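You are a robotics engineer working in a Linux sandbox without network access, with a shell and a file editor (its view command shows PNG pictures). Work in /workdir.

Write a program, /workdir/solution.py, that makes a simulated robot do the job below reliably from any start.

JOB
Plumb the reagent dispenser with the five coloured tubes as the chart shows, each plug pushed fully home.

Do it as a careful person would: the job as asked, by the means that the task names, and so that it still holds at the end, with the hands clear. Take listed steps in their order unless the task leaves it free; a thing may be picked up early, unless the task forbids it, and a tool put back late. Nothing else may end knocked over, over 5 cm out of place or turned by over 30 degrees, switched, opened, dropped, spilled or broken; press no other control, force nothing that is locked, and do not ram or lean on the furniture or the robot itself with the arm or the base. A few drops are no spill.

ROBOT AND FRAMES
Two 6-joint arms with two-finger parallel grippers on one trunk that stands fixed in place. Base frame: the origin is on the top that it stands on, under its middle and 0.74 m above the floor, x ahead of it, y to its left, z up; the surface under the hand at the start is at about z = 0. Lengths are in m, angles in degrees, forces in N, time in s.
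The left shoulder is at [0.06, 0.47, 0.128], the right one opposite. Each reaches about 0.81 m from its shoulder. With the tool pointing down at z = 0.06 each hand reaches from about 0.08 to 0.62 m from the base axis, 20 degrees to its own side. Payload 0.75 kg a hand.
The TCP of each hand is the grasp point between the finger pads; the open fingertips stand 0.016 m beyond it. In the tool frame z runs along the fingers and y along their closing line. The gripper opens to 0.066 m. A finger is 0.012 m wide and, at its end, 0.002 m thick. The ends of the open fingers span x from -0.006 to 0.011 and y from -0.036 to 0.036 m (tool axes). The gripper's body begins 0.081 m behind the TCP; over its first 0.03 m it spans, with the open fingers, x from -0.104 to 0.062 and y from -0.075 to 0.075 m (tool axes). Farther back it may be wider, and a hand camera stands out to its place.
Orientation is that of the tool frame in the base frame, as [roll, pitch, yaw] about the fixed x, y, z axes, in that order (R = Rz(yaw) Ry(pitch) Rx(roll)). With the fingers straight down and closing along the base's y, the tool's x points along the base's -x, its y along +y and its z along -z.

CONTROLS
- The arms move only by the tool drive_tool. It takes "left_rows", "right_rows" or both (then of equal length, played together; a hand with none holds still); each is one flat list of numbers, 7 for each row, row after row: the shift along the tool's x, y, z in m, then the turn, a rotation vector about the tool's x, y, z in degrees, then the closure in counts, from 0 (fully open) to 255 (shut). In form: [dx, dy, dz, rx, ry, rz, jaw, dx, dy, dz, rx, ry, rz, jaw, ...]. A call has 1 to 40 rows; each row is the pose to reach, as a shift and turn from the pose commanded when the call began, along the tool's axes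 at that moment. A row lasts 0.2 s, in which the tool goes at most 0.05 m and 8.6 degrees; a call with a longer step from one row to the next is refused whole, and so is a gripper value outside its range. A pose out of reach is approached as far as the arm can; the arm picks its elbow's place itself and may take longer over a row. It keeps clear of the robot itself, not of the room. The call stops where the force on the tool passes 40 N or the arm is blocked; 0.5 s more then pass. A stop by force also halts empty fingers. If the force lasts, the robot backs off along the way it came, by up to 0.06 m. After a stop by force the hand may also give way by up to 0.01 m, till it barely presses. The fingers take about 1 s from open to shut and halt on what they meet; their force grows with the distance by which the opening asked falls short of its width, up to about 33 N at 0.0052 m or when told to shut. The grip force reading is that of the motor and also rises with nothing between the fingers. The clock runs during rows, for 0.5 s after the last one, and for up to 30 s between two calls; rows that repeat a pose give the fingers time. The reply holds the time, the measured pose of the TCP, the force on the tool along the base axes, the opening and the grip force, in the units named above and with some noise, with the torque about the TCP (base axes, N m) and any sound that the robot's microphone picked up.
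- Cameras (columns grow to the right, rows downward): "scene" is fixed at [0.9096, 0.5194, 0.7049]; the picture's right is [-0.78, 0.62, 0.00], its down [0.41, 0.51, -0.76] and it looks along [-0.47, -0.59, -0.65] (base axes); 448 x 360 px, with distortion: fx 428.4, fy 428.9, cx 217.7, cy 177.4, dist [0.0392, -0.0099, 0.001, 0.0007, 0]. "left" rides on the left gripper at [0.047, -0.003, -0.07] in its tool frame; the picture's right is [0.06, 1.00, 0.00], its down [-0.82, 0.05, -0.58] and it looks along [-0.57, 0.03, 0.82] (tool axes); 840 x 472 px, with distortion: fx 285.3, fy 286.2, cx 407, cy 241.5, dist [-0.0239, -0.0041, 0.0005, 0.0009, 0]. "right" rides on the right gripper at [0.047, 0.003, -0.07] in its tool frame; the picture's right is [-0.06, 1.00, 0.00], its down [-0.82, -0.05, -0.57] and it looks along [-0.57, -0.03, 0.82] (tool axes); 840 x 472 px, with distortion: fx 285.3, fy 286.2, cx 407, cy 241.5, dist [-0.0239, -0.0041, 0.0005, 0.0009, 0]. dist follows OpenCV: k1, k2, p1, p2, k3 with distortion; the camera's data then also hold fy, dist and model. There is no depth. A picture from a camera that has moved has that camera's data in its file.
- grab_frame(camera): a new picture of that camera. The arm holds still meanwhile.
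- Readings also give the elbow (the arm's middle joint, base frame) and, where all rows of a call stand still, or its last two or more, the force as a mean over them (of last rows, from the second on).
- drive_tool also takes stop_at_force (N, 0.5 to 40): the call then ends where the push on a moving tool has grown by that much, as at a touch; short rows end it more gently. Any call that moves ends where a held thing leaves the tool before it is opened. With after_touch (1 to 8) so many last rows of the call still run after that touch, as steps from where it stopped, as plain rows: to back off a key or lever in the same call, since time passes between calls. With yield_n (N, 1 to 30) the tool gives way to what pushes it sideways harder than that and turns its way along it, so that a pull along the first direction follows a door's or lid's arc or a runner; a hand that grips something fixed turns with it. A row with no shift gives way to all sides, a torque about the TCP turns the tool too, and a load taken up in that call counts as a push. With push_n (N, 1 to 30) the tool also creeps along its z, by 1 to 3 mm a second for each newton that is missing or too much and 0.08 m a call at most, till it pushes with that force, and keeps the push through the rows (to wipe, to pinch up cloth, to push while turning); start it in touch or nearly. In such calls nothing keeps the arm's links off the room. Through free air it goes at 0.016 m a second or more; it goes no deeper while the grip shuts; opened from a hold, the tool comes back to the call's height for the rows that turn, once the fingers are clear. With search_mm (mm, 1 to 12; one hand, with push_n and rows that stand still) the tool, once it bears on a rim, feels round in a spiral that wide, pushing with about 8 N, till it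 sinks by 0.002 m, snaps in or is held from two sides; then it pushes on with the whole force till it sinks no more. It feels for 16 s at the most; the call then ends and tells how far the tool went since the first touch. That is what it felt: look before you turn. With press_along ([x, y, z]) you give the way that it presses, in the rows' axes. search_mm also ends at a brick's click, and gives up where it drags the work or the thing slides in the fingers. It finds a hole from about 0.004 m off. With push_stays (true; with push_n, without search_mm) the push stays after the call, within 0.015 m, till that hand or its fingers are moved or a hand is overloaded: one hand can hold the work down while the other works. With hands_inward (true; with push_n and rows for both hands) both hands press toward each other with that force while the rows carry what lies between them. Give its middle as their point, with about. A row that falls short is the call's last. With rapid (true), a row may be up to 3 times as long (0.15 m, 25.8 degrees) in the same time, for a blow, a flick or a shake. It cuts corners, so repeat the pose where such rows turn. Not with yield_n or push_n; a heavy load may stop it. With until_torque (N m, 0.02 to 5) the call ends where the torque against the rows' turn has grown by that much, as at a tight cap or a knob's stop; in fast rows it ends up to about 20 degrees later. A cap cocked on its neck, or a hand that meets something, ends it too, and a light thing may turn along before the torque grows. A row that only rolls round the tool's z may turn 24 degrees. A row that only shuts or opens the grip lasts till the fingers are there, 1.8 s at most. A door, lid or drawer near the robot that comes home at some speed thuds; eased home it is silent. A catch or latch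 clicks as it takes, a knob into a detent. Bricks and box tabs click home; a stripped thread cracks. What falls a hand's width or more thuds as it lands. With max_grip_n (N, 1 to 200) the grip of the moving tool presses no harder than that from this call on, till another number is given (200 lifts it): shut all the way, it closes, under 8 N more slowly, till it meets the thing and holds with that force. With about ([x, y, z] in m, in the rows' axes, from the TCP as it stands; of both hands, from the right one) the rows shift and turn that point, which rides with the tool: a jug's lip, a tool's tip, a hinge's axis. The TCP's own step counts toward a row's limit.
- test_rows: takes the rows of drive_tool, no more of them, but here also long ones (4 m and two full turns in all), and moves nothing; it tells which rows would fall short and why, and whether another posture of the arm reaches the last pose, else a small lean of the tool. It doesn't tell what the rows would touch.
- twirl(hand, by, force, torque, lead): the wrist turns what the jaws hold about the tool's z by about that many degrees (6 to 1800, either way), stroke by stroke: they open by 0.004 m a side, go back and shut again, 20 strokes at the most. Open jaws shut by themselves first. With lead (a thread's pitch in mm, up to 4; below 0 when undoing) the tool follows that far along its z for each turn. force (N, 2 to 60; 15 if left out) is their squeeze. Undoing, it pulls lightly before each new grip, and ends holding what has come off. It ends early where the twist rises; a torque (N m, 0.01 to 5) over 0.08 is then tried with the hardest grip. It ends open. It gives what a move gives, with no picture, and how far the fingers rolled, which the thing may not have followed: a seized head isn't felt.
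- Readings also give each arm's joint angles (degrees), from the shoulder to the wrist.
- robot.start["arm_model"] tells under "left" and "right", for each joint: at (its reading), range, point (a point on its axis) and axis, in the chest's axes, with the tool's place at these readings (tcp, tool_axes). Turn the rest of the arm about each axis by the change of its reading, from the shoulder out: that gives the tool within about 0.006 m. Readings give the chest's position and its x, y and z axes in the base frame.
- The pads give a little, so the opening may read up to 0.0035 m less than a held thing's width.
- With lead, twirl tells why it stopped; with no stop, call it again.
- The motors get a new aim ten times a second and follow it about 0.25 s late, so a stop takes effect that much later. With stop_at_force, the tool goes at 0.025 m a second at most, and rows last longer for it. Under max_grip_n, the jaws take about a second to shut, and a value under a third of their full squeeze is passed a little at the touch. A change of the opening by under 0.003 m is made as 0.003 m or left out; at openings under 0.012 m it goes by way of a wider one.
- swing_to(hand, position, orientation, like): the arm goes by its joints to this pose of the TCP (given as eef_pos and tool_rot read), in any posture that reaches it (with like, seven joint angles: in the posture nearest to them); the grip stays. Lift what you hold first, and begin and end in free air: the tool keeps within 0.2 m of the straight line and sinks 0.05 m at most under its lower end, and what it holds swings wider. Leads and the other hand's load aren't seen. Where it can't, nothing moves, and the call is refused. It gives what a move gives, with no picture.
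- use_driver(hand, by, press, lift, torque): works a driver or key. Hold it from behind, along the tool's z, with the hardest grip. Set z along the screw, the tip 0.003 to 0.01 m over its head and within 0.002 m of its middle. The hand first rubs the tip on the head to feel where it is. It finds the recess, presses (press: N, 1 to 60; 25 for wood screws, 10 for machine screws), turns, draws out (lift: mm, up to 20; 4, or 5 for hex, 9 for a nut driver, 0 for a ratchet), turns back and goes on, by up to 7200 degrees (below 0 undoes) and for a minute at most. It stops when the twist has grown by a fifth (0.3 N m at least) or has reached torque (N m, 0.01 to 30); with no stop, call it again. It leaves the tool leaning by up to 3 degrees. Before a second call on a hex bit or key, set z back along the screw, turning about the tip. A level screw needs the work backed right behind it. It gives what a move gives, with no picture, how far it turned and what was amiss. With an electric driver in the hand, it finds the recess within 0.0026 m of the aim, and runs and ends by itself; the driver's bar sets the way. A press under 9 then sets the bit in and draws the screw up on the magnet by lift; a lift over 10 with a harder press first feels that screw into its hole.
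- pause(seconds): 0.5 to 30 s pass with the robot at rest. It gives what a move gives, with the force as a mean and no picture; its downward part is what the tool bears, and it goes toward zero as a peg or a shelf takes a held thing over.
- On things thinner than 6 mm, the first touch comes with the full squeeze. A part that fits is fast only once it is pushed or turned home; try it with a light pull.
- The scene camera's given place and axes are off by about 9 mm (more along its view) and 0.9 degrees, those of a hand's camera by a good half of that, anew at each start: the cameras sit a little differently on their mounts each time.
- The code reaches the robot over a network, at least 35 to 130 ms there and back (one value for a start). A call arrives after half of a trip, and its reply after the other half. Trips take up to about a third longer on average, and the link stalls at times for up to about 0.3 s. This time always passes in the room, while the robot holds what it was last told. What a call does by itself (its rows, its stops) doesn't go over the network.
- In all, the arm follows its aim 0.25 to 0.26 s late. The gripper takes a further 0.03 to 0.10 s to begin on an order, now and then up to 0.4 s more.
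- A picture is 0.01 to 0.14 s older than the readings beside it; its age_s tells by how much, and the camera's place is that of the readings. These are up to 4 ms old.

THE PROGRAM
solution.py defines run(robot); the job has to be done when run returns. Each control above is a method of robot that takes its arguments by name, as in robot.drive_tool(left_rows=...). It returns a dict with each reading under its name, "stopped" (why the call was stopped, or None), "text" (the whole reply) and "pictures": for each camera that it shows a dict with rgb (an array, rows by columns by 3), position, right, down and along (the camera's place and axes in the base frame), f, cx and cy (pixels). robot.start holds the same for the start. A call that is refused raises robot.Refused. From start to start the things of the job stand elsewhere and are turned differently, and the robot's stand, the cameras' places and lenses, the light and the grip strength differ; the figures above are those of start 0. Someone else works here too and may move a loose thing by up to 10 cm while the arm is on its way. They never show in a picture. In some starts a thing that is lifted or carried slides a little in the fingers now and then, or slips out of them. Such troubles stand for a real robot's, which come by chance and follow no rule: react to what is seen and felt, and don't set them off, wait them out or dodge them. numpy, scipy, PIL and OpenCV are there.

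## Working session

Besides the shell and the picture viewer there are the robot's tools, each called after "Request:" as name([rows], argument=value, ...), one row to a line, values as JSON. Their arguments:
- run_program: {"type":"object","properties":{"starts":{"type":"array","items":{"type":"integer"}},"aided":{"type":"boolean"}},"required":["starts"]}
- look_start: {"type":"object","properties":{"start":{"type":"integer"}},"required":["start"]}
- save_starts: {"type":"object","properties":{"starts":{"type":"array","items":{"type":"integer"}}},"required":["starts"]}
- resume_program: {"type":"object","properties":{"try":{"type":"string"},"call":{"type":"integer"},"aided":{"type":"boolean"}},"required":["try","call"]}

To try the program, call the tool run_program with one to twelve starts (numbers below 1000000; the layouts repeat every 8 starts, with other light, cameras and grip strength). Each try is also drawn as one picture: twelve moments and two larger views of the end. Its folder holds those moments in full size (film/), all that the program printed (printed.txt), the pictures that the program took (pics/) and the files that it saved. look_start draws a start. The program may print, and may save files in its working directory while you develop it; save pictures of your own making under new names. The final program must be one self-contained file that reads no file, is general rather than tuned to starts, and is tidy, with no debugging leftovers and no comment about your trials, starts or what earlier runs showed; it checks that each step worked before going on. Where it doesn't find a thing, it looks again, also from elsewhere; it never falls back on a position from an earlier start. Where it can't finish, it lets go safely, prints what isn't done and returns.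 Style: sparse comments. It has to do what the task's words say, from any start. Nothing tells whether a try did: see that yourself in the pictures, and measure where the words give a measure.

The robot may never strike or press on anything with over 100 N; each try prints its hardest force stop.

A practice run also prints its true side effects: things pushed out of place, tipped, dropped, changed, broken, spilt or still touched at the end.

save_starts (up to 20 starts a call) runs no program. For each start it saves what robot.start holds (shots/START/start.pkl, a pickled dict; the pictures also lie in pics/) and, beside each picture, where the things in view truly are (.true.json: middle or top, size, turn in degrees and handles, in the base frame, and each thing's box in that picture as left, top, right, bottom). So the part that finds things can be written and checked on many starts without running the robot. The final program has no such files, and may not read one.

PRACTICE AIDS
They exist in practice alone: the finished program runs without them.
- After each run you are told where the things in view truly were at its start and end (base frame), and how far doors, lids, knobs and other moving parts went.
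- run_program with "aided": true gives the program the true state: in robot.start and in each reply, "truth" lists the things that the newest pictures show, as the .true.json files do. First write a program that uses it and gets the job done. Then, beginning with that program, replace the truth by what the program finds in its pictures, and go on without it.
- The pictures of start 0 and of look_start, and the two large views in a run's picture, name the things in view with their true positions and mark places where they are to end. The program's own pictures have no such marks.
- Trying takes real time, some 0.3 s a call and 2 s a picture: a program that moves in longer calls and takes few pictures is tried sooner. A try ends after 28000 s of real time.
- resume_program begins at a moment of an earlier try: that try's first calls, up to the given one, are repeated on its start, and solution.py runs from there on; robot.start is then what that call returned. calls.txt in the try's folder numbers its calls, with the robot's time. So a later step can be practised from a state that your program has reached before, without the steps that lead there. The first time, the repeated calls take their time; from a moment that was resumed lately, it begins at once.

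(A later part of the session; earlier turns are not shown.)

```bash
cd /workdir; cat src/p3_vision.py
```

```text
# ---------------------------------------------------------------- pictures

HUES = {"red": (2, 10), "orange": (24, 10), "yellow": (46, 11), "green": (134, 28), "blue": (222, 8), "pump": (208, 10)}
WHITE, CHROMA, SHADE = "white", "chroma", "shade"


class View:
    """One picture with its camera; `mask` is true where the robot's own fingers are in the way."""

    def __init__(self, picture):
        self.pose = Pose(picture["position"], orthonormal(np.array([picture[k] for k in ("right", "down", "along")]).T))
        self.focal = np.array([picture["f"], picture.get("fy", picture["f"])], float)
        self.centre = np.array([picture["cx"], picture["cy"]], float)
        self.dist = np.array(picture.get("dist", np.zeros(5)), float)
        rgb = cv2.GaussianBlur(np.asarray(picture["rgb"], np.float32), (0, 0), 0.6)
        pixels = rgb[::4, ::4].reshape(-1, 3)
        value = pixels.mean(1)
        grey = (value > 70) & (pixels.max(1) < 250) & (np.ptp(pixels, axis=1) < 0.25 * value)
        if grey.sum() > 200:
            rgb /= np.median(pixels[grey] / value[grey, None], 0)
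        self.rgb = rgb / max(np.percentile(value, 90), 120)
        self.mask = np.zeros(rgb.shape[:2], bool)
        self.layers = {}

    def at(self, pose):
        other = copy.copy(self)
        other.pose = pose
        return other

    def layer(self, name):
        if name not in self.layers:
            r, g, b = cv2.split(self.rgb)
            if name == WHITE:
                made = np.minimum(np.minimum(r, g), b)
            elif name == CHROMA:
                made = np.maximum(np.maximum(r, g), b) - self.layer(WHITE)
            elif name == SHADE:
                made = 0.7 * np.log(np.maximum(np.maximum(r, g), b) + 0.1)
            elif name.endswith("tint"):
                made = self.rgb @ (1.5 * np.sqrt(2 / 3) * np.cos(np.radians(HUES[name.split()[0]][0] - np.array([0, 120, 240]))))
            elif name == "hsv":
                made = cv2.cvtColor(self.rgb, cv2.COLOR_RGB2HSV)
            else:
                hue, width = HUES[name]
                h, _, v = cv2.split(self.layer("hsv"))
                made = np.clip(2 * (1.25 - np.abs(wrap(h - hue)) / width), 0, 1) * self.layer(CHROMA) / (v + 0.08)
                made = np.clip(made / (0.4 if name == "pump" else 0.55), 0, 1.3)
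            self.layers[name] = made.astype(np.float32)
        return self.layers[name]

    def depth(self, points):
        return self.pose.into(points)[..., 2]

    def project(self, points):
        """Pixels of the points; far outside the picture for those behind or beside the camera."""
        p = self.pose.into(points)
        xy = p[..., :2] / np.maximum(p[..., 2:], 1e-4)
        x, y = xy[..., 0], xy[..., 1]
        k1, k2, p1, p2, k3 = self.dist
        r = np.minimum(x * x + y * y, 4.0)
        radial = 1 + r * (k1 + r * (k2 + r * k3))
        near = r < 4
        uv = np.stack([x * radial + near * (2 * p1 * x * y + p2 * (r + 2 * x * x)),
                       y * radial + near * (p1 * (r + 2 * y * y) + 2 * p2 * x * y)], -1)
        return np.where(p[..., 2:] > 1e-3, uv * self.focal + self.centre, -1e4).clip(-1e4, 1e4)

    def rays(self, uv):
        uv = np.asarray(uv, float)
        matrix = np.array([[self.focal[0], 0, self.centre[0]], [0, self.focal[1], self.centre[1]], [0, 0, 1]])
        xy = cv2.undistortPoints(uv.reshape(-1, 1, 2), matrix, self.dist).reshape(uv.shape)
        return unit(np.concatenate([xy, np.ones(xy.shape[:-1] + (1,))], -1)) @ self.pose.R.T

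    def on_level(self, uv, z):
        rays = self.rays(uv)
        return self.pose.p + rays * (z - self.pose.p[2]) / np.minimum(rays[..., 2:], -1e-3)

    def shows(self, uv, margin=2):
        height, width = self.mask.shape
        u, v = np.round(uv[..., 0]).astype(int), np.round(uv[..., 1]).astype(int)
        inside = (u >= margin) & (u < width - margin) & (v >= margin) & (v < height - margin)
        return inside & ~self.mask[v.clip(0, height - 1), u.clip(0, width - 1)]

    def pixel_rates(self, points, normals, pivot):
        """How far the points move along their picture normals, per shift and turn about the pivot."""
        p = self.pose.into(points)
        n = normals * self.focal / p[:, 2:]
        pull = np.c_[n, -np.sum(n * p[:, :2], 1) / p[:, 2]] @ self.pose.R.T
        return np.c_[pull, np.cross(points - pivot, pull)]


def sample(image, uv):
    flat = np.asarray(uv, np.float32).reshape(-1, 2)
    values = ndimage.map_coordinates(image, flat.T[::-1], order=1, mode="nearest")
    return values.reshape(np.shape(uv)[:-1])


class Edges:
    """Points on model outlines; `sign` tells whether the picture's `layer` rises (1), falls (-1) or does either (0) toward `inside`."""

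    def __init__(self, points, tangents, inside, layer, sign, weight=1.0):
        self.points, self.tangents, self.layer, self.sign, self.weight = points, tangents, layer, sign, weight
        self.inside = np.broadcast_to(inside, points.shape)

    def only(self, keep):
        return Edges(self.points[keep], self.tangents[keep], self.inside[keep], self.layer, self.sign, self.weight)

    def placed(self, frame):
        return Edges(frame.out(self.points), self.tangents @ frame.R.T, frame.out(self.inside), self.layer, self.sign, self.weight)

    def measure(self, view, reach):
        """Points, outward picture normals, pixel offsets of the nearest good edge, and weights (0 where none)."""
        uv = view.project(self.points)
        along = unit(view.project(self.points + 1e-4 * self.tangents) - uv)
        normal = np.c_[along[:, 1], -along[:, 0]]
        inward = view.project(self.points + 1e-4 * unit(self.inside - self.points)) - uv
        normal *= np.where(np.sum(normal * inward, 1) > 0, -1, 1)[:, None]
        keep = view.shows(uv, 3) & view.shows(uv + 3 * normal) & view.shows(uv - 3 * normal)
        points, uv, along, normal = self.points[keep], uv[keep], along[keep], normal[keep]
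        if not len(points):
            return points, normal, np.zeros(0), np.zeros(0)
        steps = np.arange(-np.ceil(reach) - 2, np.ceil(reach) + 2.1, 0.5)
        line = uv[:, None] + steps[:, None] * normal[:, None]
        profile = sum(sample(view.layer(self.layer), line + t * along[:, None]) for t in (-1, 0, 1)) / 3
        slope, steps = profile[:, :-4] - profile[:, 4:], steps[2:-2]
        slope = self.sign * slope if self.sign else np.abs(slope)
        peak = (slope[:, 1:-1] >= slope[:, :-2]) & (slope[:, 1:-1] > slope[:, 2:])
        score = peak * slope[:, 1:-1].clip(0, 0.3) * np.exp(-0.5 * (steps[1:-1] / reach) ** 2)
        best, row = score.argmax(1) + 1, np.arange(len(points))
        before, top, after = (slope[row, best + k] for k in (-1, 0, 1))
        offset = steps[best] + 0.25 * ((before - after) / np.minimum(before - 2 * top + after, -1e-6)).clip(-1, 1)
        weight = (score.max(1) > 0) * np.clip((top - 0.035) / 0.12, 0, 1)
        return points, normal, offset, weight * self.weight


def circle(centre, radius, count):
    out = level(np.arange(count) * 360 / count)
    return np.asarray(centre) + radius * out, np.cross(UP, out), out


def post_outline(post, eye, count, whole_top=False):
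    top, tangents, out = circle(np.r_[post.xy, post.z[1]], post.radius, count)
    bottom = top - UP * np.ptp(post.z)
    facing = np.sum(out * (eye - top), 1) > 0
    use_top = whole_top | (facing != (eye[2] > post.z[1]))
    use_bottom = facing != (eye[2] < post.z[0])
    middle = np.r_[post.xy, post.z.mean()]
    points, directions = [top[use_top], bottom[use_bottom]], [tangents[use_top], tangents[use_bottom]]
    inside = [np.tile(np.r_[post.xy, post.z[1]] if whole_top else middle, (use_top.sum(), 1)), np.tile(middle, (use_bottom.sum(), 1))]
    away = eye - middle
    if norm(away[:2]) > 2 * post.radius and abs(away[2]) < 1.5 * norm(away[:2]):
        spread = np.degrees(np.arccos(post.radius / norm(away[:2])))
        sides = middle + post.radius * level(heading(away) + np.array([-spread, spread]))
        sides = (sides[:, None] + np.ptp(post.z) * np.array([-0.25, 0, 0.25])[:, None] * UP).reshape(-1, 3)
        points, directions, inside = points + [sides], directions + [np.tile(UP, (6, 1))], inside + [np.tile(middle, (6, 1))]
    return np.vstack(points), np.vstack(directions), np.vstack(inside)


def box_outline(box, eye, spacing, lowest=0.012):
    ends = np.array([box.lo, box.hi])
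    facing = np.array([eye < box.lo, eye > box.hi])
    points, tangents = [np.zeros((0, 3))], [np.zeros((0, 3))]
    for k, a, b in itertools.product(range(3), (0, 1), (0, 1)):
        i, j = (k + 1) % 3, (k + 2) % 3
        if facing[a, i] != facing[b, j]:
            line = np.zeros((max(int((box.hi[k] - box.lo[k]) / spacing), 2), 3))
            line[:, k] = np.linspace(box.lo[k] + 0.004, box.hi[k] - 0.004, len(line))
            line[:, i], line[:, j] = ends[a, i], ends[b, j]
            points.append(line[line[:, 2] > lowest])
            tangents.append(np.tile(np.eye(3)[k], (len(points[-1]), 1)))
    return np.vstack(points), np.vstack(tangents), ends.mean(0)


def dispenser_edges(eye, plugged=(), screens=()):
    """The outlines that an eye at this place in the dispenser's frame should see."""
    groups = [Edges(*box_outline(block, eye, 0.005), WHITE, -1, 0.5) for block in (VALVE, PUMP)]
    groups += [Edges(*post_outline(cap, eye, 28), CHROMA, 1, 0.4) for cap in CAPS]
    for name, collar in zip(PORTS, COLLARS):
        top = np.r_[collar.xy, collar.z[1]]
        groups.append(Edges(*post_outline(collar, eye, 24, whole_top=name != "nozzle"), WHITE, 1))
        if name not in plugged and eye[2] > top[2] + 0.1 * norm(eye - top):
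            groups.append(Edges(*circle(top, BORE_RADIUS, 12)[:2], top, WHITE, -1))
    screens = DISPENSER[1:] + list(screens) + [Post((0, PORTS[port][0]), BODY_RADIUS, PORTS[port][1] + np.array([0, 0.025])) for port in plugged]
    return [g.only(~hidden_by(screens, eye, g.points)) for g in merged(groups)]


def merged(groups):
    kinds = {}
    for g in groups:
        kinds.setdefault((g.layer, g.sign, g.weight), []).append(g)
    return [Edges(*(np.vstack([getattr(g, k) for g in same]) for k in ("points", "tangents", "inside")), *kind)
            for kind, same in kinds.items()]


class Fit:
    """A fitted frame with its information matrix and the share of its outline that was found."""

    def __init__(self, frame, info, found, share):
        self.frame, self.info, self.found, self.share = frame, info, found, share


def fit_frame(views, outline, frame, pivot, prior, reaches, start=None):
    """Moves `frame` till its outline lies on the pictures' edges.

    `prior` is the information on a shift and a turn about `pivot` from `frame`; the search begins at `start`.
    """
    first = Pose(pivot).inverse() @ frame
    x = np.zeros(6) if start is None else Pose(pivot).step_to(start @ first.inverse())
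    for reach in reaches:
        now = Pose(pivot).nudged(x) @ first
        rates, offsets, weights = [np.zeros((0, 6))], [np.zeros(0)], [np.zeros(0)]
        for view in views:
            for group in merged(outline(now.into(view.pose.p))):
                points, normals, offset, weight = group.placed(now).measure(view, reach)
                rates.append(view.pixel_rates(points, normals, pivot + x[:3]))
                offsets.append(offset)
                weights.append(weight)
        rates, offsets, weights = np.vstack(rates), np.concatenate(offsets), np.concatenate(weights)
        step = np.zeros(6)
        for scale in (reach, reach / 2, reach / 3, reach / 3):
            w = weights / (1 + ((offsets - rates @ step) / scale) ** 2) ** 2
            info = rates.T * w @ rates
            step = np.linalg.solve(info + prior, rates.T * w @ offsets - prior @ x)
        x = np.r_[x[:3] + step[:3], turn_vector(turn(step[3:]) @ turn(x[3:]))]
    found = int(np.sum((weights > 0.1) & (np.abs(offsets - rates @ step) < 1.0)))
    return Fit(Pose(pivot).nudged(x) @ first, info, found, found / max(len(offsets), 1))


def spread(metres, degrees):
    return np.diag(np.r_[np.broadcast_to(metres, 3), np.radians(np.broadcast_to(degrees, 3))] ** -2.0)


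def dispenser_marks():
    """Surface points of the dispenser by what they look like."""
    marks = {colour: circle(np.r_[cap.xy, cap.z[1]], 0.016, 10)[0] for colour, cap in zip(("red", "yellow", "blue"), CAPS)}
    marks["collar"] = np.vstack([circle((0, y, z), 0.0065, 4)[0] for y, z in PORTS.values()])
    for name, block in (("dark", VALVE), ("pump", PUMP)):
        g = grid(x=(-0.023, -0.015), y=np.linspace(block.lo[1] + 0.006, block.hi[1] - 0.006, 6))
        top = np.c_[g["x"], g["y"], np.full(len(g["x"]), block.hi[2])]
        ys = np.array([y for y, _ in PORTS.values() if block.lo[1] < y < block.hi[1]])
        between = [(0, y, block.hi[2]) for y in np.r_[ys - 0.016, ys + 0.016]]
        front = [(block.hi[0], y, 0.012) for y in g["y"][:6]]
        marks[name] = np.vstack([top, between, front])
    return marks


def mark_map(view, name, blur):
    """How much each pixel speaks for a mark of this kind within about `blur` pixels."""
    key = (name, blur)
    if key not in view.layers:
        white, chroma = view.layer(WHITE), view.layer(CHROMA)
        if name.endswith("ink"):
            made = np.max([view.layer(colour) for colour in COLOURS if name in ("ink", f"{colour} ink")], 0).clip(0, 1)
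            made = made * np.clip((cv2.blur(white, (25, 25)) - 0.2) / 0.15, 0, 1)
            made = cv2.dilate(made, np.ones((int(1.5 * blur) | 1,) * 2)) + 0.3
        elif name == "collar":
            made = np.clip((white - 0.4) / 0.3, 0, 1)
        elif name == "dark":
            made = np.clip((0.55 - white - 2 * chroma) / 0.15, 0, 1)
        else:
            made = view.layer(name).clip(0, 1)
        view.layers[key] = cv2.GaussianBlur(made, (0, 0), blur / 2 if name.endswith("ink") else blur) - 0.35
    return view.layers[key]


def mark_score(view, pixels, blur):
    """How well the marks match at these pixels (name: array of trials x marks x 2); unseen marks count as neutral."""
    total = 0
    for name, uv in pixels.items():
        image = mark_map(view, name, blur)
        u, v = (np.round(uv[..., k]).astype(int).clip(0, image.shape[1 - k] - 1) for k in (0, 1))
        total = total + np.sum(view.shows(uv) * image[v, u], -1)
    return total


def seen_marks(eye):
    return {name: points[~hidden_by(DISPENSER, eye, points)] for name, points in dispenser_marks().items()}


def search_frame(views, marks, start, stages):
    """The upright frame near `start` whose marks match the pictures best, and its score."""
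    centre, score = np.array([*start.p[:2], heading(start.R[:, 0])]), 0
    for metres, steps, degrees, turns, blur in stages:
        g = grid(x=np.linspace(-metres, metres, steps), y=np.linspace(-metres, metres, steps), yaw=np.linspace(-degrees, degrees, turns))
        trials = centre + np.c_[g["x"], g["y"], g["yaw"]]
        shifts, back = trials[:, None] * [1, 1, 0], np.swapaxes(rz(trials[:, 2]), 1, 2)
        score = sum(mark_score(view, {k: view.project(shifts + p @ back) for k, p in marks(view.pose.p - centre * [1, 1, 0]).items()}, blur)
                    for view in views)
        centre = trials[np.argmax(score)]
    return Pose(centre * [1, 1, 0], rz(centre[2])), score.max()


def find_dispenser(view):
    return search_frame([view], seen_marks, Pose((0.3, 0, 0)), ((0.3, 41, 36, 19, 4), (0.016, 9, 5, 11, 1.5)))


def on_chart(across, up):
    g = grid(across=across, up=up)
    return CHART_FACE.out(np.c_[0 * g["up"], g["across"], g["up"]])


def chart_marks(_):
    marks = {f"{colour} ink": on_chart(KEY_ACROSS + np.array([-0.011, 0, 0.011]), [up]) for colour, up in zip(COLOURS, KEY_UP)}
    marks["ink"] = on_chart(DOTS_ACROSS, [DOTS_UP, DOTS_UP + 0.012])
    return marks


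def find_chart(views, start, metres):
    """The chart's frame, searched for within so many metres of `start`, and its score."""
    stages = ((metres, int(metres / 0.006) | 1, 36, 13, 4), (0.018, 10, 8, 9, 2.5), (0.005, 6, 2, 5, 1))
    return search_frame(views, chart_marks, start, stages)


def read_chart(views, frame):
    """The two ports of each colour, from the dots over the ports' names; None unless all dots are legible."""
    dots = frame.out(on_chart(DOTS_ACROSS, DOTS_UP + np.array([-0.002, 0.002, 0.01, 0.018]))).reshape(len(PORTS), -1, 3)
    votes = np.zeros((len(PORTS), len(COLOURS)))
    for view in views:
        uv = view.project(dots)
        vivid = view.shows(uv) * ~hidden_by(DISPENSER, view.pose.p, dots) * np.clip(sample(view.layer(CHROMA), uv) / 0.1 - 1.5, 0, 1)
        votes += np.array([np.mean(vivid * sample(view.layer(colour), uv), 1) for colour in COLOURS]).T
    wanted = {colour: [port for port, vote in zip(PORTS, votes) if vote[k] > 0.12 + 0.6 * vote.sum()] for k, colour in enumerate(COLOURS)}
    return wanted if all(len(ports) == 2 for ports in wanted.values()) else None


def sight_dispenser(view, metres, degrees, plugged=()):
    """The camera's pose as the dispenser shows it, given how far off the view's own pose may be."""
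    eye, start = view.pose.p, Pose()
    if degrees > 1.2:
        marks = seen_marks(eye)
        for reach, blur in ((2 * degrees + np.degrees(metres / 0.2), 4), (1.5, 2)):
            g = grid(a=np.linspace(-reach, reach, 13), b=np.linspace(-reach, reach, 13), c=np.linspace(-1, 1, 5) * min(reach, 5),
                     d=np.linspace(-1, 1, 3) * metres * blur / 4)
            turns = turn(np.radians(np.c_[g["a"], g["b"], g["c"]]) @ view.pose.R.T)
            shifts = g["d"][:, None] * view.pose.R[:, 2]
            pixels = {k: view.project(eye + shifts[:, None] + (start.out(p) - eye) @ np.swapaxes(turns, 1, 2)) for k, p in marks.items()}
            best = np.argmax(mark_score(view, pixels, blur) - 0.01 * (g["a"] ** 2 + g["b"] ** 2 + g["c"] ** 2))
            start = Pose(eye + shifts[best], turns[best]) @ start.shifted(-eye)
    fit = fit_frame([view], lambda e: dispenser_edges(e, plugged), Pose(), eye, spread(metres, degrees), (8, 6, 4, 3, 2, 2), start)
    return Fit(fit.frame.inverse() @ view.pose, fit.info, fit.found, fit.share)


def sight_port(view, port, plugged, screens):
    """The camera's pose as a nearby port and its surroundings show it."""
    def outline(radius):
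        return lambda eye: [g.only(norm(g.points - mouth(port)) < radius) for g in dispenser_edges(eye, plugged, screens)]

    rough = fit_frame([view], outline(1.0), Pose(), view.pose.p, spread(0.002, 0.5), (10, 8, 5, 3, 2)).frame
    fit = fit_frame([view], outline(0.028), rough, rough.out(mouth(port)), spread(0.0005, 0.05), (3, 2, 2))
    return Fit(fit.frame.inverse() @ view.pose, fit.info, fit.found, fit.share)


def finger_outline(gap, sign, upper=1.0, lower=1.0):
    """A finger's silhouette for its hand's camera: upper edge, tip and lower edge, as three pairs of points."""
    top, bottom, outside = np.array([[0.00753, 0.00067, 0.0172], [-0.00271, 0.00067, 0.0172], [0.00753, 0.00208, 0.0172]])
    lines = [(outside + upper * np.array([0.00815, 0.01931, -0.0422]), outside), (top, bottom),
             (bottom, bottom + lower * np.array([-0.01517, 0.00416, -0.0422]))]
    return (np.array(lines) + [0, gap / 2, 0]) * [1, sign, 1]


def finger_edges(gap):
    groups = []
    for sign in (-1, 1):
        for a, b in finger_outline(gap, sign):
            points = np.linspace(a, b, int(norm(b - a) / 0.0015) + 4)[2:-2]
            groups.append(Edges(points, np.tile(unit(b - a), (len(points), 1)), (0, sign * (gap / 2 + 0.003), 0), WHITE, -1))
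    return groups


def sight_fingers(views, gap):
    """The camera's pose in the tool's frame, from views that stand at its given one."""
    eye = views[0].pose
    edges = merged(finger_edges(gap))[0]
    inward = 0.0015 * unit(np.cross(edges.tangents, edges.points - eye.p))
    inward *= np.sign(np.sum(inward * (edges.inside - edges.points), 1))[:, None]
    light = cv2.GaussianBlur(np.max([view.layer(WHITE) for view in views], 0).clip(0, 0.5), (0, 0), 2)
    g = grid(x=np.arange(-14, 15, 2), y=np.arange(-14, 15, 2), z=np.arange(-24, 25, 3))
    shifts = 0.001 * np.c_[g["x"], g["y"], g["z"]] @ eye.R.T
    outer, inner = (sample(light, views[0].project(edges.points + s * inward + shifts[:, None])) for s in (-1, 1))
    start = Pose(shifts[np.argmax(np.sum(outer - 1.5 * inner, 1))])
    fit = fit_frame(views, lambda _: finger_edges(gap), Pose(), eye.p, spread(0.008, 0.5), (8, 5, 3, 2, 2), start)
    return Fit(fit.frame.inverse() @ eye, fit.info / len(views), fit.found, fit.share)


def mask_fingers(view, mount, gap, margin):
    mask = np.zeros(view.mask.shape, np.uint8)
    for sign in (-1, 1):
        line = view.at(mount).project(finger_outline(gap, sign, 1.2, 2.0).reshape(-1, 3))
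        far = line[0] + [sign * 1000, -100]
        cv2.fillPoly(mask, [np.round(np.vstack([far, line, [far[0], line[-1, 1]]])).astype(np.int32)], 1)
    view.mask = cv2.dilate(mask, cv2.getStructuringElement(cv2.MORPH_ELLIPSE, (2 * margin + 1,) * 2)) > 0
```

```bash
cd /workdir; cat src/p4_plugs.py src/p5_arm.py
```

```text
# ---------------------------------------------------------------- plugs in pictures

def hexagon(z):
    return BODY_RADIUS * level(30 + 60 * np.arange(6)) + z * UP


def plug_edges(eye, colour, near=False):
    """The outline of a plug for an eye at this place in the plug's frame; from near, its facets and its nose too."""
    ring = hexagon(0)
    following = np.roll(ring, -1, 0)
    facing = unit(ring + following) @ eye > BODY_RADIUS * np.cos(np.pi / 6)
    outline, creases = [], []
    for k in range(6):
        line = (ring[k] + np.linspace(-0.85, 0.85, 12)[:, None] * BODY_HALF * UP, np.tile(UP, (12, 1)))
        if facing[k] or facing[k - 1]:
            (outline if facing[k] != facing[k - 1] else creases).append(line)
        for end in (-1, 1):
            if facing[k] != (end * eye[2] > BODY_HALF):
                outline.append((ring[k] + np.linspace(0.14, 0.86, 5)[:, None] * (following[k] - ring[k]) + end * BODY_HALF * UP,
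                                np.tile(unit(following[k] - ring[k]), (5, 1))))
    hull = Post((0, 0), BODY_RADIUS + 0.0005, (-BODY_HALF - 0.001, BODY_HALF + 0.001))
    tail = Post((0, 0), SLEEVE.radius + 0.0008, (SLEEVE.z[0] - 0.004, SLEEVE.z[1]))
    tube = Post((0, 0), TUBE_RADIUS + 0.001, (SLEEVE.z[0] - 0.01, SLEEVE.z[0] - 0.0005))
    tip = Post((0, 0), NOSE.radius + 0.001, (BODY_HALF + 0.0005, NOSE.z[1]))
    layer = f"{colour} tint" if near else colour

    def against(edges, *parts):
        return edges.only(~hidden_by(parts, eye, eye + 3 * (edges.points - eye)))

    body = against(Edges(*map(np.vstack, zip(*outline or [(np.zeros((0, 3)),) * 2])), np.zeros(3), layer, 1), tail, tip)
    groups = [body.only(~NOSE.hides(eye, body.points)), against(Edges(*post_outline(SLEEVE, eye, 20), layer, 1, 0.5), hull, tube)]
    if near:
        groups.append(against(Edges(*post_outline(NOSE, eye, 20), WHITE, 0, 0.5), hull))
        groups += [Edges(*line, np.zeros(3), SHADE, 0, 0.7) for line in creases]
    return groups


def plug_frame(centre, axis, top=UP):
    """A plug with this axis and with a flat toward `top`; arrays allowed."""
    axis = unit(axis)
    y = unit(np.cross(axis, top) + [0, 1e-9, 0])
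    return Pose(centre, np.stack([np.cross(y, axis), y, axis], -1))


class Plug:
    """`clutter` tells how much of other tubes lies where fingers would close on the plug."""

    def __init__(self, colour, frame, clutter=0.0):
        self.colour, self.frame, self.clutter = colour, frame, clutter

    @property
    def axis(self):
        return self.frame.R[:, 2]

    @property
    def lying(self):
        return self.frame.p[2] < 0.0105 and abs(self.axis[2]) < 0.15


PATCH = np.stack(np.meshgrid(*[np.arange(-24, 25) * 0.001] * 2), -1)


def plug_templates(axes):
    """Weights on PATCH that favour a plug's colour inside its silhouette; the axes are given in the patch's frame."""
    along = unit(axes[:, :2] + 1e-6)[:, None, None]
    flat, deep = norm(axes[:, :2])[:, None, None], axes[:, 2, None, None]
    u, v = np.sum(PATCH * along, -1), np.abs(PATCH[..., 0] * along[..., 1] - PATCH[..., 1] * along[..., 0])

    def part(z, radius, grown=0.0):
        bulge = np.abs(deep) * np.sqrt(np.maximum(radius ** 2 - v * v, 0)) + grown
        return (v < radius + grown) & (u > z[0] * flat - bulge) & (u < z[1] * flat + bulge)

    body, near = (part((-BODY_HALF, BODY_HALF), 0.0075, grown) for grown in (0, 0.004))
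    sleeve, nose = part(SLEEVE.z, SLEEVE.radius) & ~body, part(NOSE.z, NOSE.radius) & (~body | (deep < 0))
    weights = np.select([nose, body, sleeve, near & ~part((-0.03, 0), 0.0045)], [-2.0, 1.0, 2.0, -1.0], 0)
    return (weights / np.abs(weights).sum((1, 2), keepdims=True)).reshape(len(axes), -1).astype(np.float32)


def plug_scores(view, colour, centres, axes, screens=DISPENSER[1:6]):
    """How well a plug matches at each of these nearby centres with each axis, from -1 to 1."""
    ray = unit(centres[0] - view.pose.p)
    right = unit(np.cross(view.pose.R[:, 1], ray))
    basis = np.array([right, np.cross(ray, right), ray])
    points = centres[:, None] + PATCH.reshape(-1, 2) @ basis[:2]
    uv = view.project(points)
    shown = view.shows(uv) & ~hidden_by(screens, view.pose.p, points[0] - 0.02 * ray)
    return (shown * (2 * sample(view.layer(colour), uv).clip(0, 1) - 1)).astype(np.float32) @ plug_templates(axes @ basis.T).T


def blobs(view, colour):
    """Rays through the thick patches of the colour, each with the distance at which it would be a plug."""
    thick = cv2.distanceTransform(((view.layer(colour) > 0.5) & ~view.mask).astype(np.uint8), cv2.DIST_L2, 5)
    thick = cv2.GaussianBlur(thick, (0, 0), 1.5)
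    rows, columns = np.nonzero((thick >= cv2.dilate(thick, np.ones((7, 7)))) & (thick > 2.5))
    uv, radii, keep = np.c_[columns, rows].astype(float), thick[rows, columns], []
    for k in np.argsort(-radii)[:200]:
        if all(norm(uv[k] - uv[j]) > 1.3 * radii[j] for j in keep):
            keep.append(k)
    if not keep:
        return []
    rays = view.rays(uv[keep])
    return list(zip(rays, BODY_FLAT * view.focal[0] / radii[keep] / (rays @ view.pose.R[:, 2]) ** 1.5))


def plug_places(views, colour, possible):
    """Where plugs may be: where a blob's ray meets the table, or the ray of a blob in another view."""
    def fits(distance, expected):
        return 0.55 < distance / expected < 1.6

    rays = [(view.pose.p, ray, far) for view in views for ray, far in blobs(view, colour) if far < 0.9]
    places = [eye + ray * (BODY_FLAT - eye[2]) / ray[2] for eye, ray, far in rays if ray[2] < -0.15 and fits((BODY_FLAT - eye[2]) / ray[2], far)]
    for (a, u, u_far), (b, v, v_far) in itertools.combinations(rays, 2):
        if norm(a - b) > 0.02 and u @ v < 0.99:
            s, t = np.linalg.lstsq(np.c_[u, -v], b - a, rcond=None)[0]
            middle = (a + s * u + b + t * v) / 2
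            if fits(s, u_far) and fits(t, v_far) and norm(a + s * u - middle) < 0.004 and middle[2] > 0.012:
                places.append(middle)
    kept = []
    for place in places:
        if possible(place) and all(norm(place - k) > 0.005 for k in kept):
            kept.append(place)
    return kept


def match_plug(views, colour, place):
    """The best plug near the place, with its score in each view."""
    lying = place[2] < 0.012
    g = grid(yaw=np.arange(0, 360, 10 if lying else 15), dip=(0,) if lying else (-25, 0, 20, 40, 58, 72, 84))
    axes = (rz(g["yaw"]) @ ry(g["dip"]))[..., 0]
    g = grid(x=(0, -2, 2, -4, 4), y=(0, -2, 2, -4, 4), z=(0,) if lying else (0, -3, 3))
    centres = place + 0.001 * np.c_[g["x"], g["y"], g["z"]]
    scores = np.array([plug_scores(view, colour, centres, axes) for view in views])
    i, j = np.unravel_index(np.argmax(scores.sum(0)), scores.shape[1:])
    return plug_frame(centres[i], axes[j]), scores[:, i, j]


def refine_plug(views, colour, frame, metres, degrees, reaches=(5, 4, 3, 2, 2), near=False):
    """Fits a plug's outline; the leeway is given along and about the plug's own axes."""
    axes = np.kron(np.eye(2), frame.R)
    return fit_frame(views, lambda eye: plug_edges(eye, colour, near), frame, frame.p, axes @ spread(metres, degrees) @ axes.T, reaches)


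def refine_any_roll(views, colour, frame, metres, degrees):
    """The better of two close fits: with the hexagon as it is, and turned by half a facet."""
    rough = refine_plug(views, colour, frame, metres, degrees, (8, 6, 4)).frame
    return max((refine_plug(views, colour, rough @ Pose(R=rz(roll)), metres, degrees, (4, 4, 3, 2, 2), True) for roll in (0, 30)),
               key=lambda fit: fit.share)


def clutter(view, colour, frame):
    g = grid(y=np.arange(-18, 19, 1.5), z=np.arange(-12, 13, 2))
    points = frame.out(0.001 * np.c_[np.full(len(g["y"]), -4), g["y"], g["z"]])
    own = Post((0, 0), BODY_RADIUS + 0.002, (-0.02, 0.02), frame).hides(view.pose.p, points)
    uv = view.project(points)
    return sum(np.mean((sample(view.layer(name), uv) > 0.5) & ~(own & (name == colour))) for name in COLOURS)


def find_plugs(views, colour, possible, screens):
    """The plugs of the colour at places that pass the test `possible` and aren't behind the screens, the clearest first."""
    found = []
    for place in plug_places(views, colour, possible):
        seeing = [view for view in views if view.shows(view.project(place), 6) and not hidden_by(screens, view.pose.p, place[None])[0]]
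        if seeing:
            frame, scores = match_plug(seeing, colour, place)
            if scores.max() > 0.5 and np.sum(scores > 0.35) >= (1 if place[2] < 0.012 else 2):
                found.append((scores.sum(), Plug(colour, frame), [view for view, score in zip(seeing, scores) if score > 0.35]))
    plugs = []
    for _, plug, seeing in sorted(found, key=lambda item: -item[0] - 0.1 * item[1].lying):
        eye = seeing[0].pose.p
        if all(norm(np.cross(unit(p.frame.p - eye), plug.frame.p - eye)) > 0.011 for p in plugs):
            leeway = ((0.001, 0.002, 0.002), (8, 3, 3)) if plug.lying else (0.003, (12, 12, 20))
            frame = refine_plug(seeing, colour, plug.frame, *leeway).frame
            plugs.append(Plug(colour, frame, min(clutter(view, colour, frame) for view in seeing)))
    return plugs


def follow_plug(plug, view):
    """The plug as one more picture shows it, or None if it has gone."""
    g = grid(x=np.arange(-12, 13, 2), y=np.arange(-12, 13, 2))
    shifts = 0.001 * np.c_[g["x"], g["y"]] @ (np.eye(3)[:2] if plug.lying else view.pose.R.T[:2])
    centres = plug.frame.p + shifts[np.argsort(norm(shifts))]
    axes = (rz(np.array([0, -10, 10, -20, 20]) * plug.lying) @ plug.frame.R)[..., 2]
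    scores = plug_scores(view, plug.colour, centres, axes)
    i, j = np.unravel_index(np.argmax(scores), scores.shape)
    if scores[i, j] < 0.35:
        return None
    if plug.lying:
        start = plug_frame(centres[i] * [1, 1, 0] + BODY_FLAT * UP, axes[j] * [1, 1, 0])
        return Plug(plug.colour, refine_plug([view], plug.colour, start, (0.0005, 0.003, 0.003), (8, 1, 3), (8, 6, 4, 3, 2)).frame)
    return Plug(plug.colour, refine_any_roll([view], plug.colour, Pose(centres[i], plug.frame.R), 0.005, (4, 4, 20)).frame)


def seat_frame(port, degrees):
    """The frame of a plug that is home in the port, with its x toward this heading."""
    x = level(degrees)
    return plug_frame(mouth(port) + BODY_HALF * UP + 0 * x, 0 * x - UP, x)


def standing_height(view, port, colour):
    """How far the plug in the port is from being home, or None if the picture shows none there."""
    seat = seat_frame(port, heading(view.pose.p - mouth(port)))
    centres = seat.p + 0.001 * np.arange(10)[:, None] * UP
    scores = plug_scores(view, colour, centres, -UP[None])
    fit = refine_any_roll([view], colour, Pose(centres[np.argmax(scores)], seat.R), (0.0003, 0.0003, 0.003), (1, 1, 20))
    return fit.frame.p[2] - seat.p[2] if scores.max() > 0.3 and fit.share > 0.3 else None


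def crossings(view, screens):
    """For each two colours, how many pixels show the first between two stretches of the second, down on the table."""
    g = grid(heading=np.arange(0, 180, 12), metres=(0.006, 0.009, 0.013))
    steps, counts = level(g["heading"]) * g["metres"][:, None], collections.Counter()
    for upper in COLOURS:
        uv = np.argwhere((view.layer(upper) > 0.6) & ~view.mask)[:, ::-1]
        if len(uv):
            places = view.on_level(uv, 0.006)
            places = places[(BENCH.distance(places) < 0) & (norm(places - view.pose.p) < 0.45)]
            places = places[~hidden_by(screens, view.pose.p, places)]
            ahead, behind = (view.project(places[:, None] + sign * steps) for sign in (-1, 1))
            for lower in COLOURS:
                between = (sample(view.layer(lower), ahead) > 0.6) & (sample(view.layer(lower), behind) > 0.6)
                counts[upper, lower] += (upper != lower) * int(between.any(1).sum())
    return counts


# ---------------------------------------------------------------- the arms

class Trouble(Exception):
    """A step that did not work."""


class Link:
    """Calls the robot; keeps its newest readings and what it has heard."""

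    def __init__(self, robot):
        self.robot, self.readings, self.heard = robot, dict(robot.start), ""

    def call(self, name, **arguments):
        try:
            reply = getattr(self.robot, name)(**arguments)
        except self.robot.Refused as refusal:
            raise Trouble(f"{name} was refused: {refusal}") from refusal
        self.readings.update(reply)
        self.heard += "".join(line for line in reply["text"].splitlines() if line.startswith("heard"))
        return reply

    def picture(self, camera):
        return View(self.call("grab_frame", camera=camera)["pictures"][camera])


def whitener(info, floor):
    return np.linalg.cholesky(np.linalg.inv(np.linalg.inv(info + np.eye(6)) + np.linalg.inv(floor))).T


class Arm:
    """One arm with its camera. Poses are true ones in the dispenser's frame; postures are joint readings."""

    def __init__(self, link, side):
        self.link, self.side = link, side
        self.nominal = self.chain = Chain(link.robot.start, side)
        first = View(link.robot.start["pictures"][side])
        self.given_mount = self.mount = self.nominal.tool(self.q).inverse() @ first.pose
        self.finger_views, self.finger_fit, self.wide_view = [first.at(self.mount)], None, None
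        self.first_shoulder, self.sightings, self.errors = self.nominal.shoulder, [], np.zeros(17)
        self.aim, self.bias, self.load, self.jaw, self.held = None, np.zeros(6), 0, 0, None

    def reading(self, name):
        return self.link.readings[f"{self.side}_{name}"]

    @property
    def q(self):
        return self.nominal.solve(Pose(self.reading("eef_pos"), Rotation.from_euler("xyz", self.reading("tool_rot"), degrees=True).as_matrix()))

    @property
    def gap(self):
        return float(self.reading("width"))

    @property
    def tool(self):
        return self.chain.tool(self.q)

    @property
    def grasp(self):
        """The tool's pose in the frame of the held plug, whose x is taken toward the hand."""
        return plug_frame(self.held.frame.p, self.held.axis, -UP).inverse()

    def tail(self, q):
        """Where the tube is, a little behind the held plug."""
        return (self.chain.tool(q) @ self.held.frame @ Pose(TAIL)).p

    def stand_in(self, frame):
        self.first_shoulder = frame.inverse() @ self.nominal.shoulder
        self.sightings, self.errors = [], np.zeros(17)
        self.chain = self.nominal.changed(self.first_shoulder, np.zeros(6))

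    def look(self):
        view = self.link.picture(self.side)
        if len(self.finger_views) < 4 and self.jaw == 0:
            self.finger_views.append(view.at(self.given_mount))
            self.finger_fit = sight_fingers(self.finger_views, self.gap)
            self.mount = self.finger_fit.frame
        view.pose = self.tool @ self.mount
        mask_fingers(view, self.mount, self.gap, 2)
        if self.jaw == 0:
            self.wide_view = view
        return view

    def outlook(self, q):
        """A view that tells what the camera would have in its picture in this posture."""
        return self.wide_view.at(self.chain.tool(q) @ self.mount)

    def sight(self, view, plugged=()):
        """Puts the view where the dispenser shows it to be and learns from that; tells whether it could."""
        metres, degrees = ((0.015, 4.0), (0.008, 2.5), (0.005, 1.5), (0.002, 0.5))[min(len(self.sightings), 3)]
        fit = sight_dispenser(view, metres, degrees, plugged)
        if fit.found < 120 or fit.share < 0.5:
            return False
        view.pose = fit.frame
        self.sightings.append((self.q, fit.frame, whitener(fit.info, spread(0.001, 0.15))))
        self.calibrate()
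        return True

    def calibrate(self):
        """Fits the shoulder's place, the joints' offsets and the camera's mount to all sightings."""
        postures, poses, weights = zip(*self.sightings)
        seen = Pose([pose.p for pose in poses], [pose.R for pose in poses])
        sigma = np.r_[0.02, 0.02, 0.002, np.radians([0.15, 0.15, 3]), 1, 1, 2.5, 2.5, 2.5]
        fingers = whitener(25 * self.finger_fit.info + spread(0.01, 0.4), spread(0.0003, 0.1))

        def model(x):
            return self.nominal.changed(self.first_shoulder.nudged(x[:6]), np.r_[0, x[6:11]]), self.finger_fit.frame.nudged(x[11:])

        def misfit(x):
            chain, mount = model(x)
            eye = chain.tool(np.array(postures)) @ mount
            steps = np.c_[seen.p - eye.p, turn_vector(seen.R @ np.swapaxes(eye.R, 1, 2))]
            return np.r_[apply(np.array(weights), steps).ravel(), x[:11] / sigma, fingers @ x[11:]]

        self.errors = least_squares(misfit, self.errors, x_scale=np.r_[sigma, [0.002] * 6], loss="soft_l1", f_scale=2, max_nfev=12).x
        self.chain, self.mount = model(self.errors)

    def anchor(self):
        """Rows count from the commanded pose; where that is unknown, the present one is commanded."""
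        if self.aim is None:
            self.aim, self.load = self.q - self.chain.slop(self.q)[0], 0
            pose = self.nominal.tool(self.aim)
            with contextlib.suppress(Trouble):
                self.link.call("swing_to", hand=self.side, position=pose.p.tolist(), like=np.insert(self.aim, 2, 0).tolist(),
                               orientation=Rotation.from_matrix(pose.R).as_euler("xyz", degrees=True).tolist())

    def rows(self, aims):
        steps = self.nominal.tool(self.aim).inverse() @ self.nominal.tool(aims)
        return np.c_[steps.p, np.degrees(turn_vector(steps.R)), np.full(len(aims), self.jaw)].ravel().tolist()

    def aims_for(self, path):
        """Aims that make the soft joints follow the postures."""
        sag, band = self.chain.slop(path)
        moves = np.diff(np.vstack([self.q, path]), axis=0)
        lead, leads = (self.aim - self.load - self.q + sag[0] + self.bias).clip(-band[0], band[0]), []
        for move, limit in zip(moves, band):
            lead = (lead + 6 * move).clip(-limit, limit)
            leads.append(lead)
        return path - sag - self.bias + np.array(leads)

    def straight(self, pose):
        path = self.chain.solve(self.tool.line_to(pose))
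        if self.chain.slack(path).min() < min(self.chain.slack(self.q), 0) - 3:
            raise Trouble("a pose is out of reach")
        return path

    def slide(self, pose, pace=0.02):
        follow([self], self.straight(pose)[:, None], pace)

    def settle(self, pose, tolerance=0.0007, tries=3):
        """Goes straight to the pose and corrects what the joints fall short of."""
        for _ in range(tries):
            self.slide(pose, 0.01)
            if norm(self.tool.p - pose.p) < tolerance:
                break

    def press(self, pose, force):
        """Heads for the pose while the held plug is pushed down with this extra force."""
        self.anchor()
        corners = np.array([self.q, self.chain.solve(pose)])
        if np.isnan(corners).any():
            raise Trouble("a pose is out of reach")
        path = paced([self], corners[:, None], 0.001, 1.0)[:, 0]
        path = np.vstack([path, path[-1:].repeat(max(3 - len(path), 1), 0)])
        load = self.chain.give(self.q, self.held.frame.p, -force * UP)
        loads = self.load + (load - self.load) * np.minimum(np.arange(1, len(path) + 1) / 3, 1)[:, None]
        aims, self.load = self.aims_for(path) + loads, load
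        drive([self], aims[:, None])

    def grip(self, gap):
        self.anchor()
        jaw = int(np.clip(255 * (1 - gap / FULL_GAP), 0, 255))
        if jaw != self.jaw or abs(self.gap - gap) > 0.02:
            self.jaw, self.held = jaw, None
            drive([self], self.aim[None, None])


def drive(arms, aims):
    """Plays the aims (rows x arms x joints). After a stop the commanded poses are unknown."""
    for part in np.array_split(aims, (len(aims) + 39) // 40):
        reply = arms[0].link.call("drive_tool", **{f"{arm.side}_rows": arm.rows(part[:, k]) for k, arm in enumerate(arms)})
        for k, arm in enumerate(arms):
            arm.aim = None if reply["stopped"] else part[-1, k]
        if reply["stopped"]:
            raise Trouble(f"the arm was stopped: {reply['stopped']}")


def paced(arms, path, pace, degrees=6.5):
    """The path (rows x arms x joints) in rows of at most `pace` metres, without its first one."""
    fine, cost = dense(path, 1.0), 1e-9
    for k, arm in enumerate(arms):
        tools = arm.chain.tool(fine[:, k])
        turns = np.degrees(norm(turn_vector(tools.R[1:] @ np.swapaxes(tools.R[:-1], 1, 2))))
        cost = np.maximum(cost, np.maximum(norm(np.diff(tools.p, axis=0)) / pace, turns / degrees))
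    cost = np.r_[0, np.cumsum(cost)]
    marks = np.linspace(0, cost[-1], int(cost[-1]) + 2)[1:]
    return np.apply_along_axis(lambda joint: np.interp(marks, cost, joint), 0, fine)


def follow(arms, path, pace=0.035):
    """Takes the arms through the postures (rows x arms x joints) together."""
    for arm in arms:
        arm.anchor()
    path = paced(arms, np.concatenate([[[arm.q for arm in arms]], path]), pace)
    aims = np.stack([np.vstack([arm.aim, arm.aims_for(path[:, k])]) for k, arm in enumerate(arms)], 1)
    drive(arms, np.concatenate([paced(arms, aims[k:k + 2], 0.048, 8.3) for k in range(len(path))]))
    for k, arm in enumerate(arms):
        arm.bias, arm.load = (arm.bias + 0.3 * (arm.q - path[-1, k])).clip(-0.4, 0.4), 0
```

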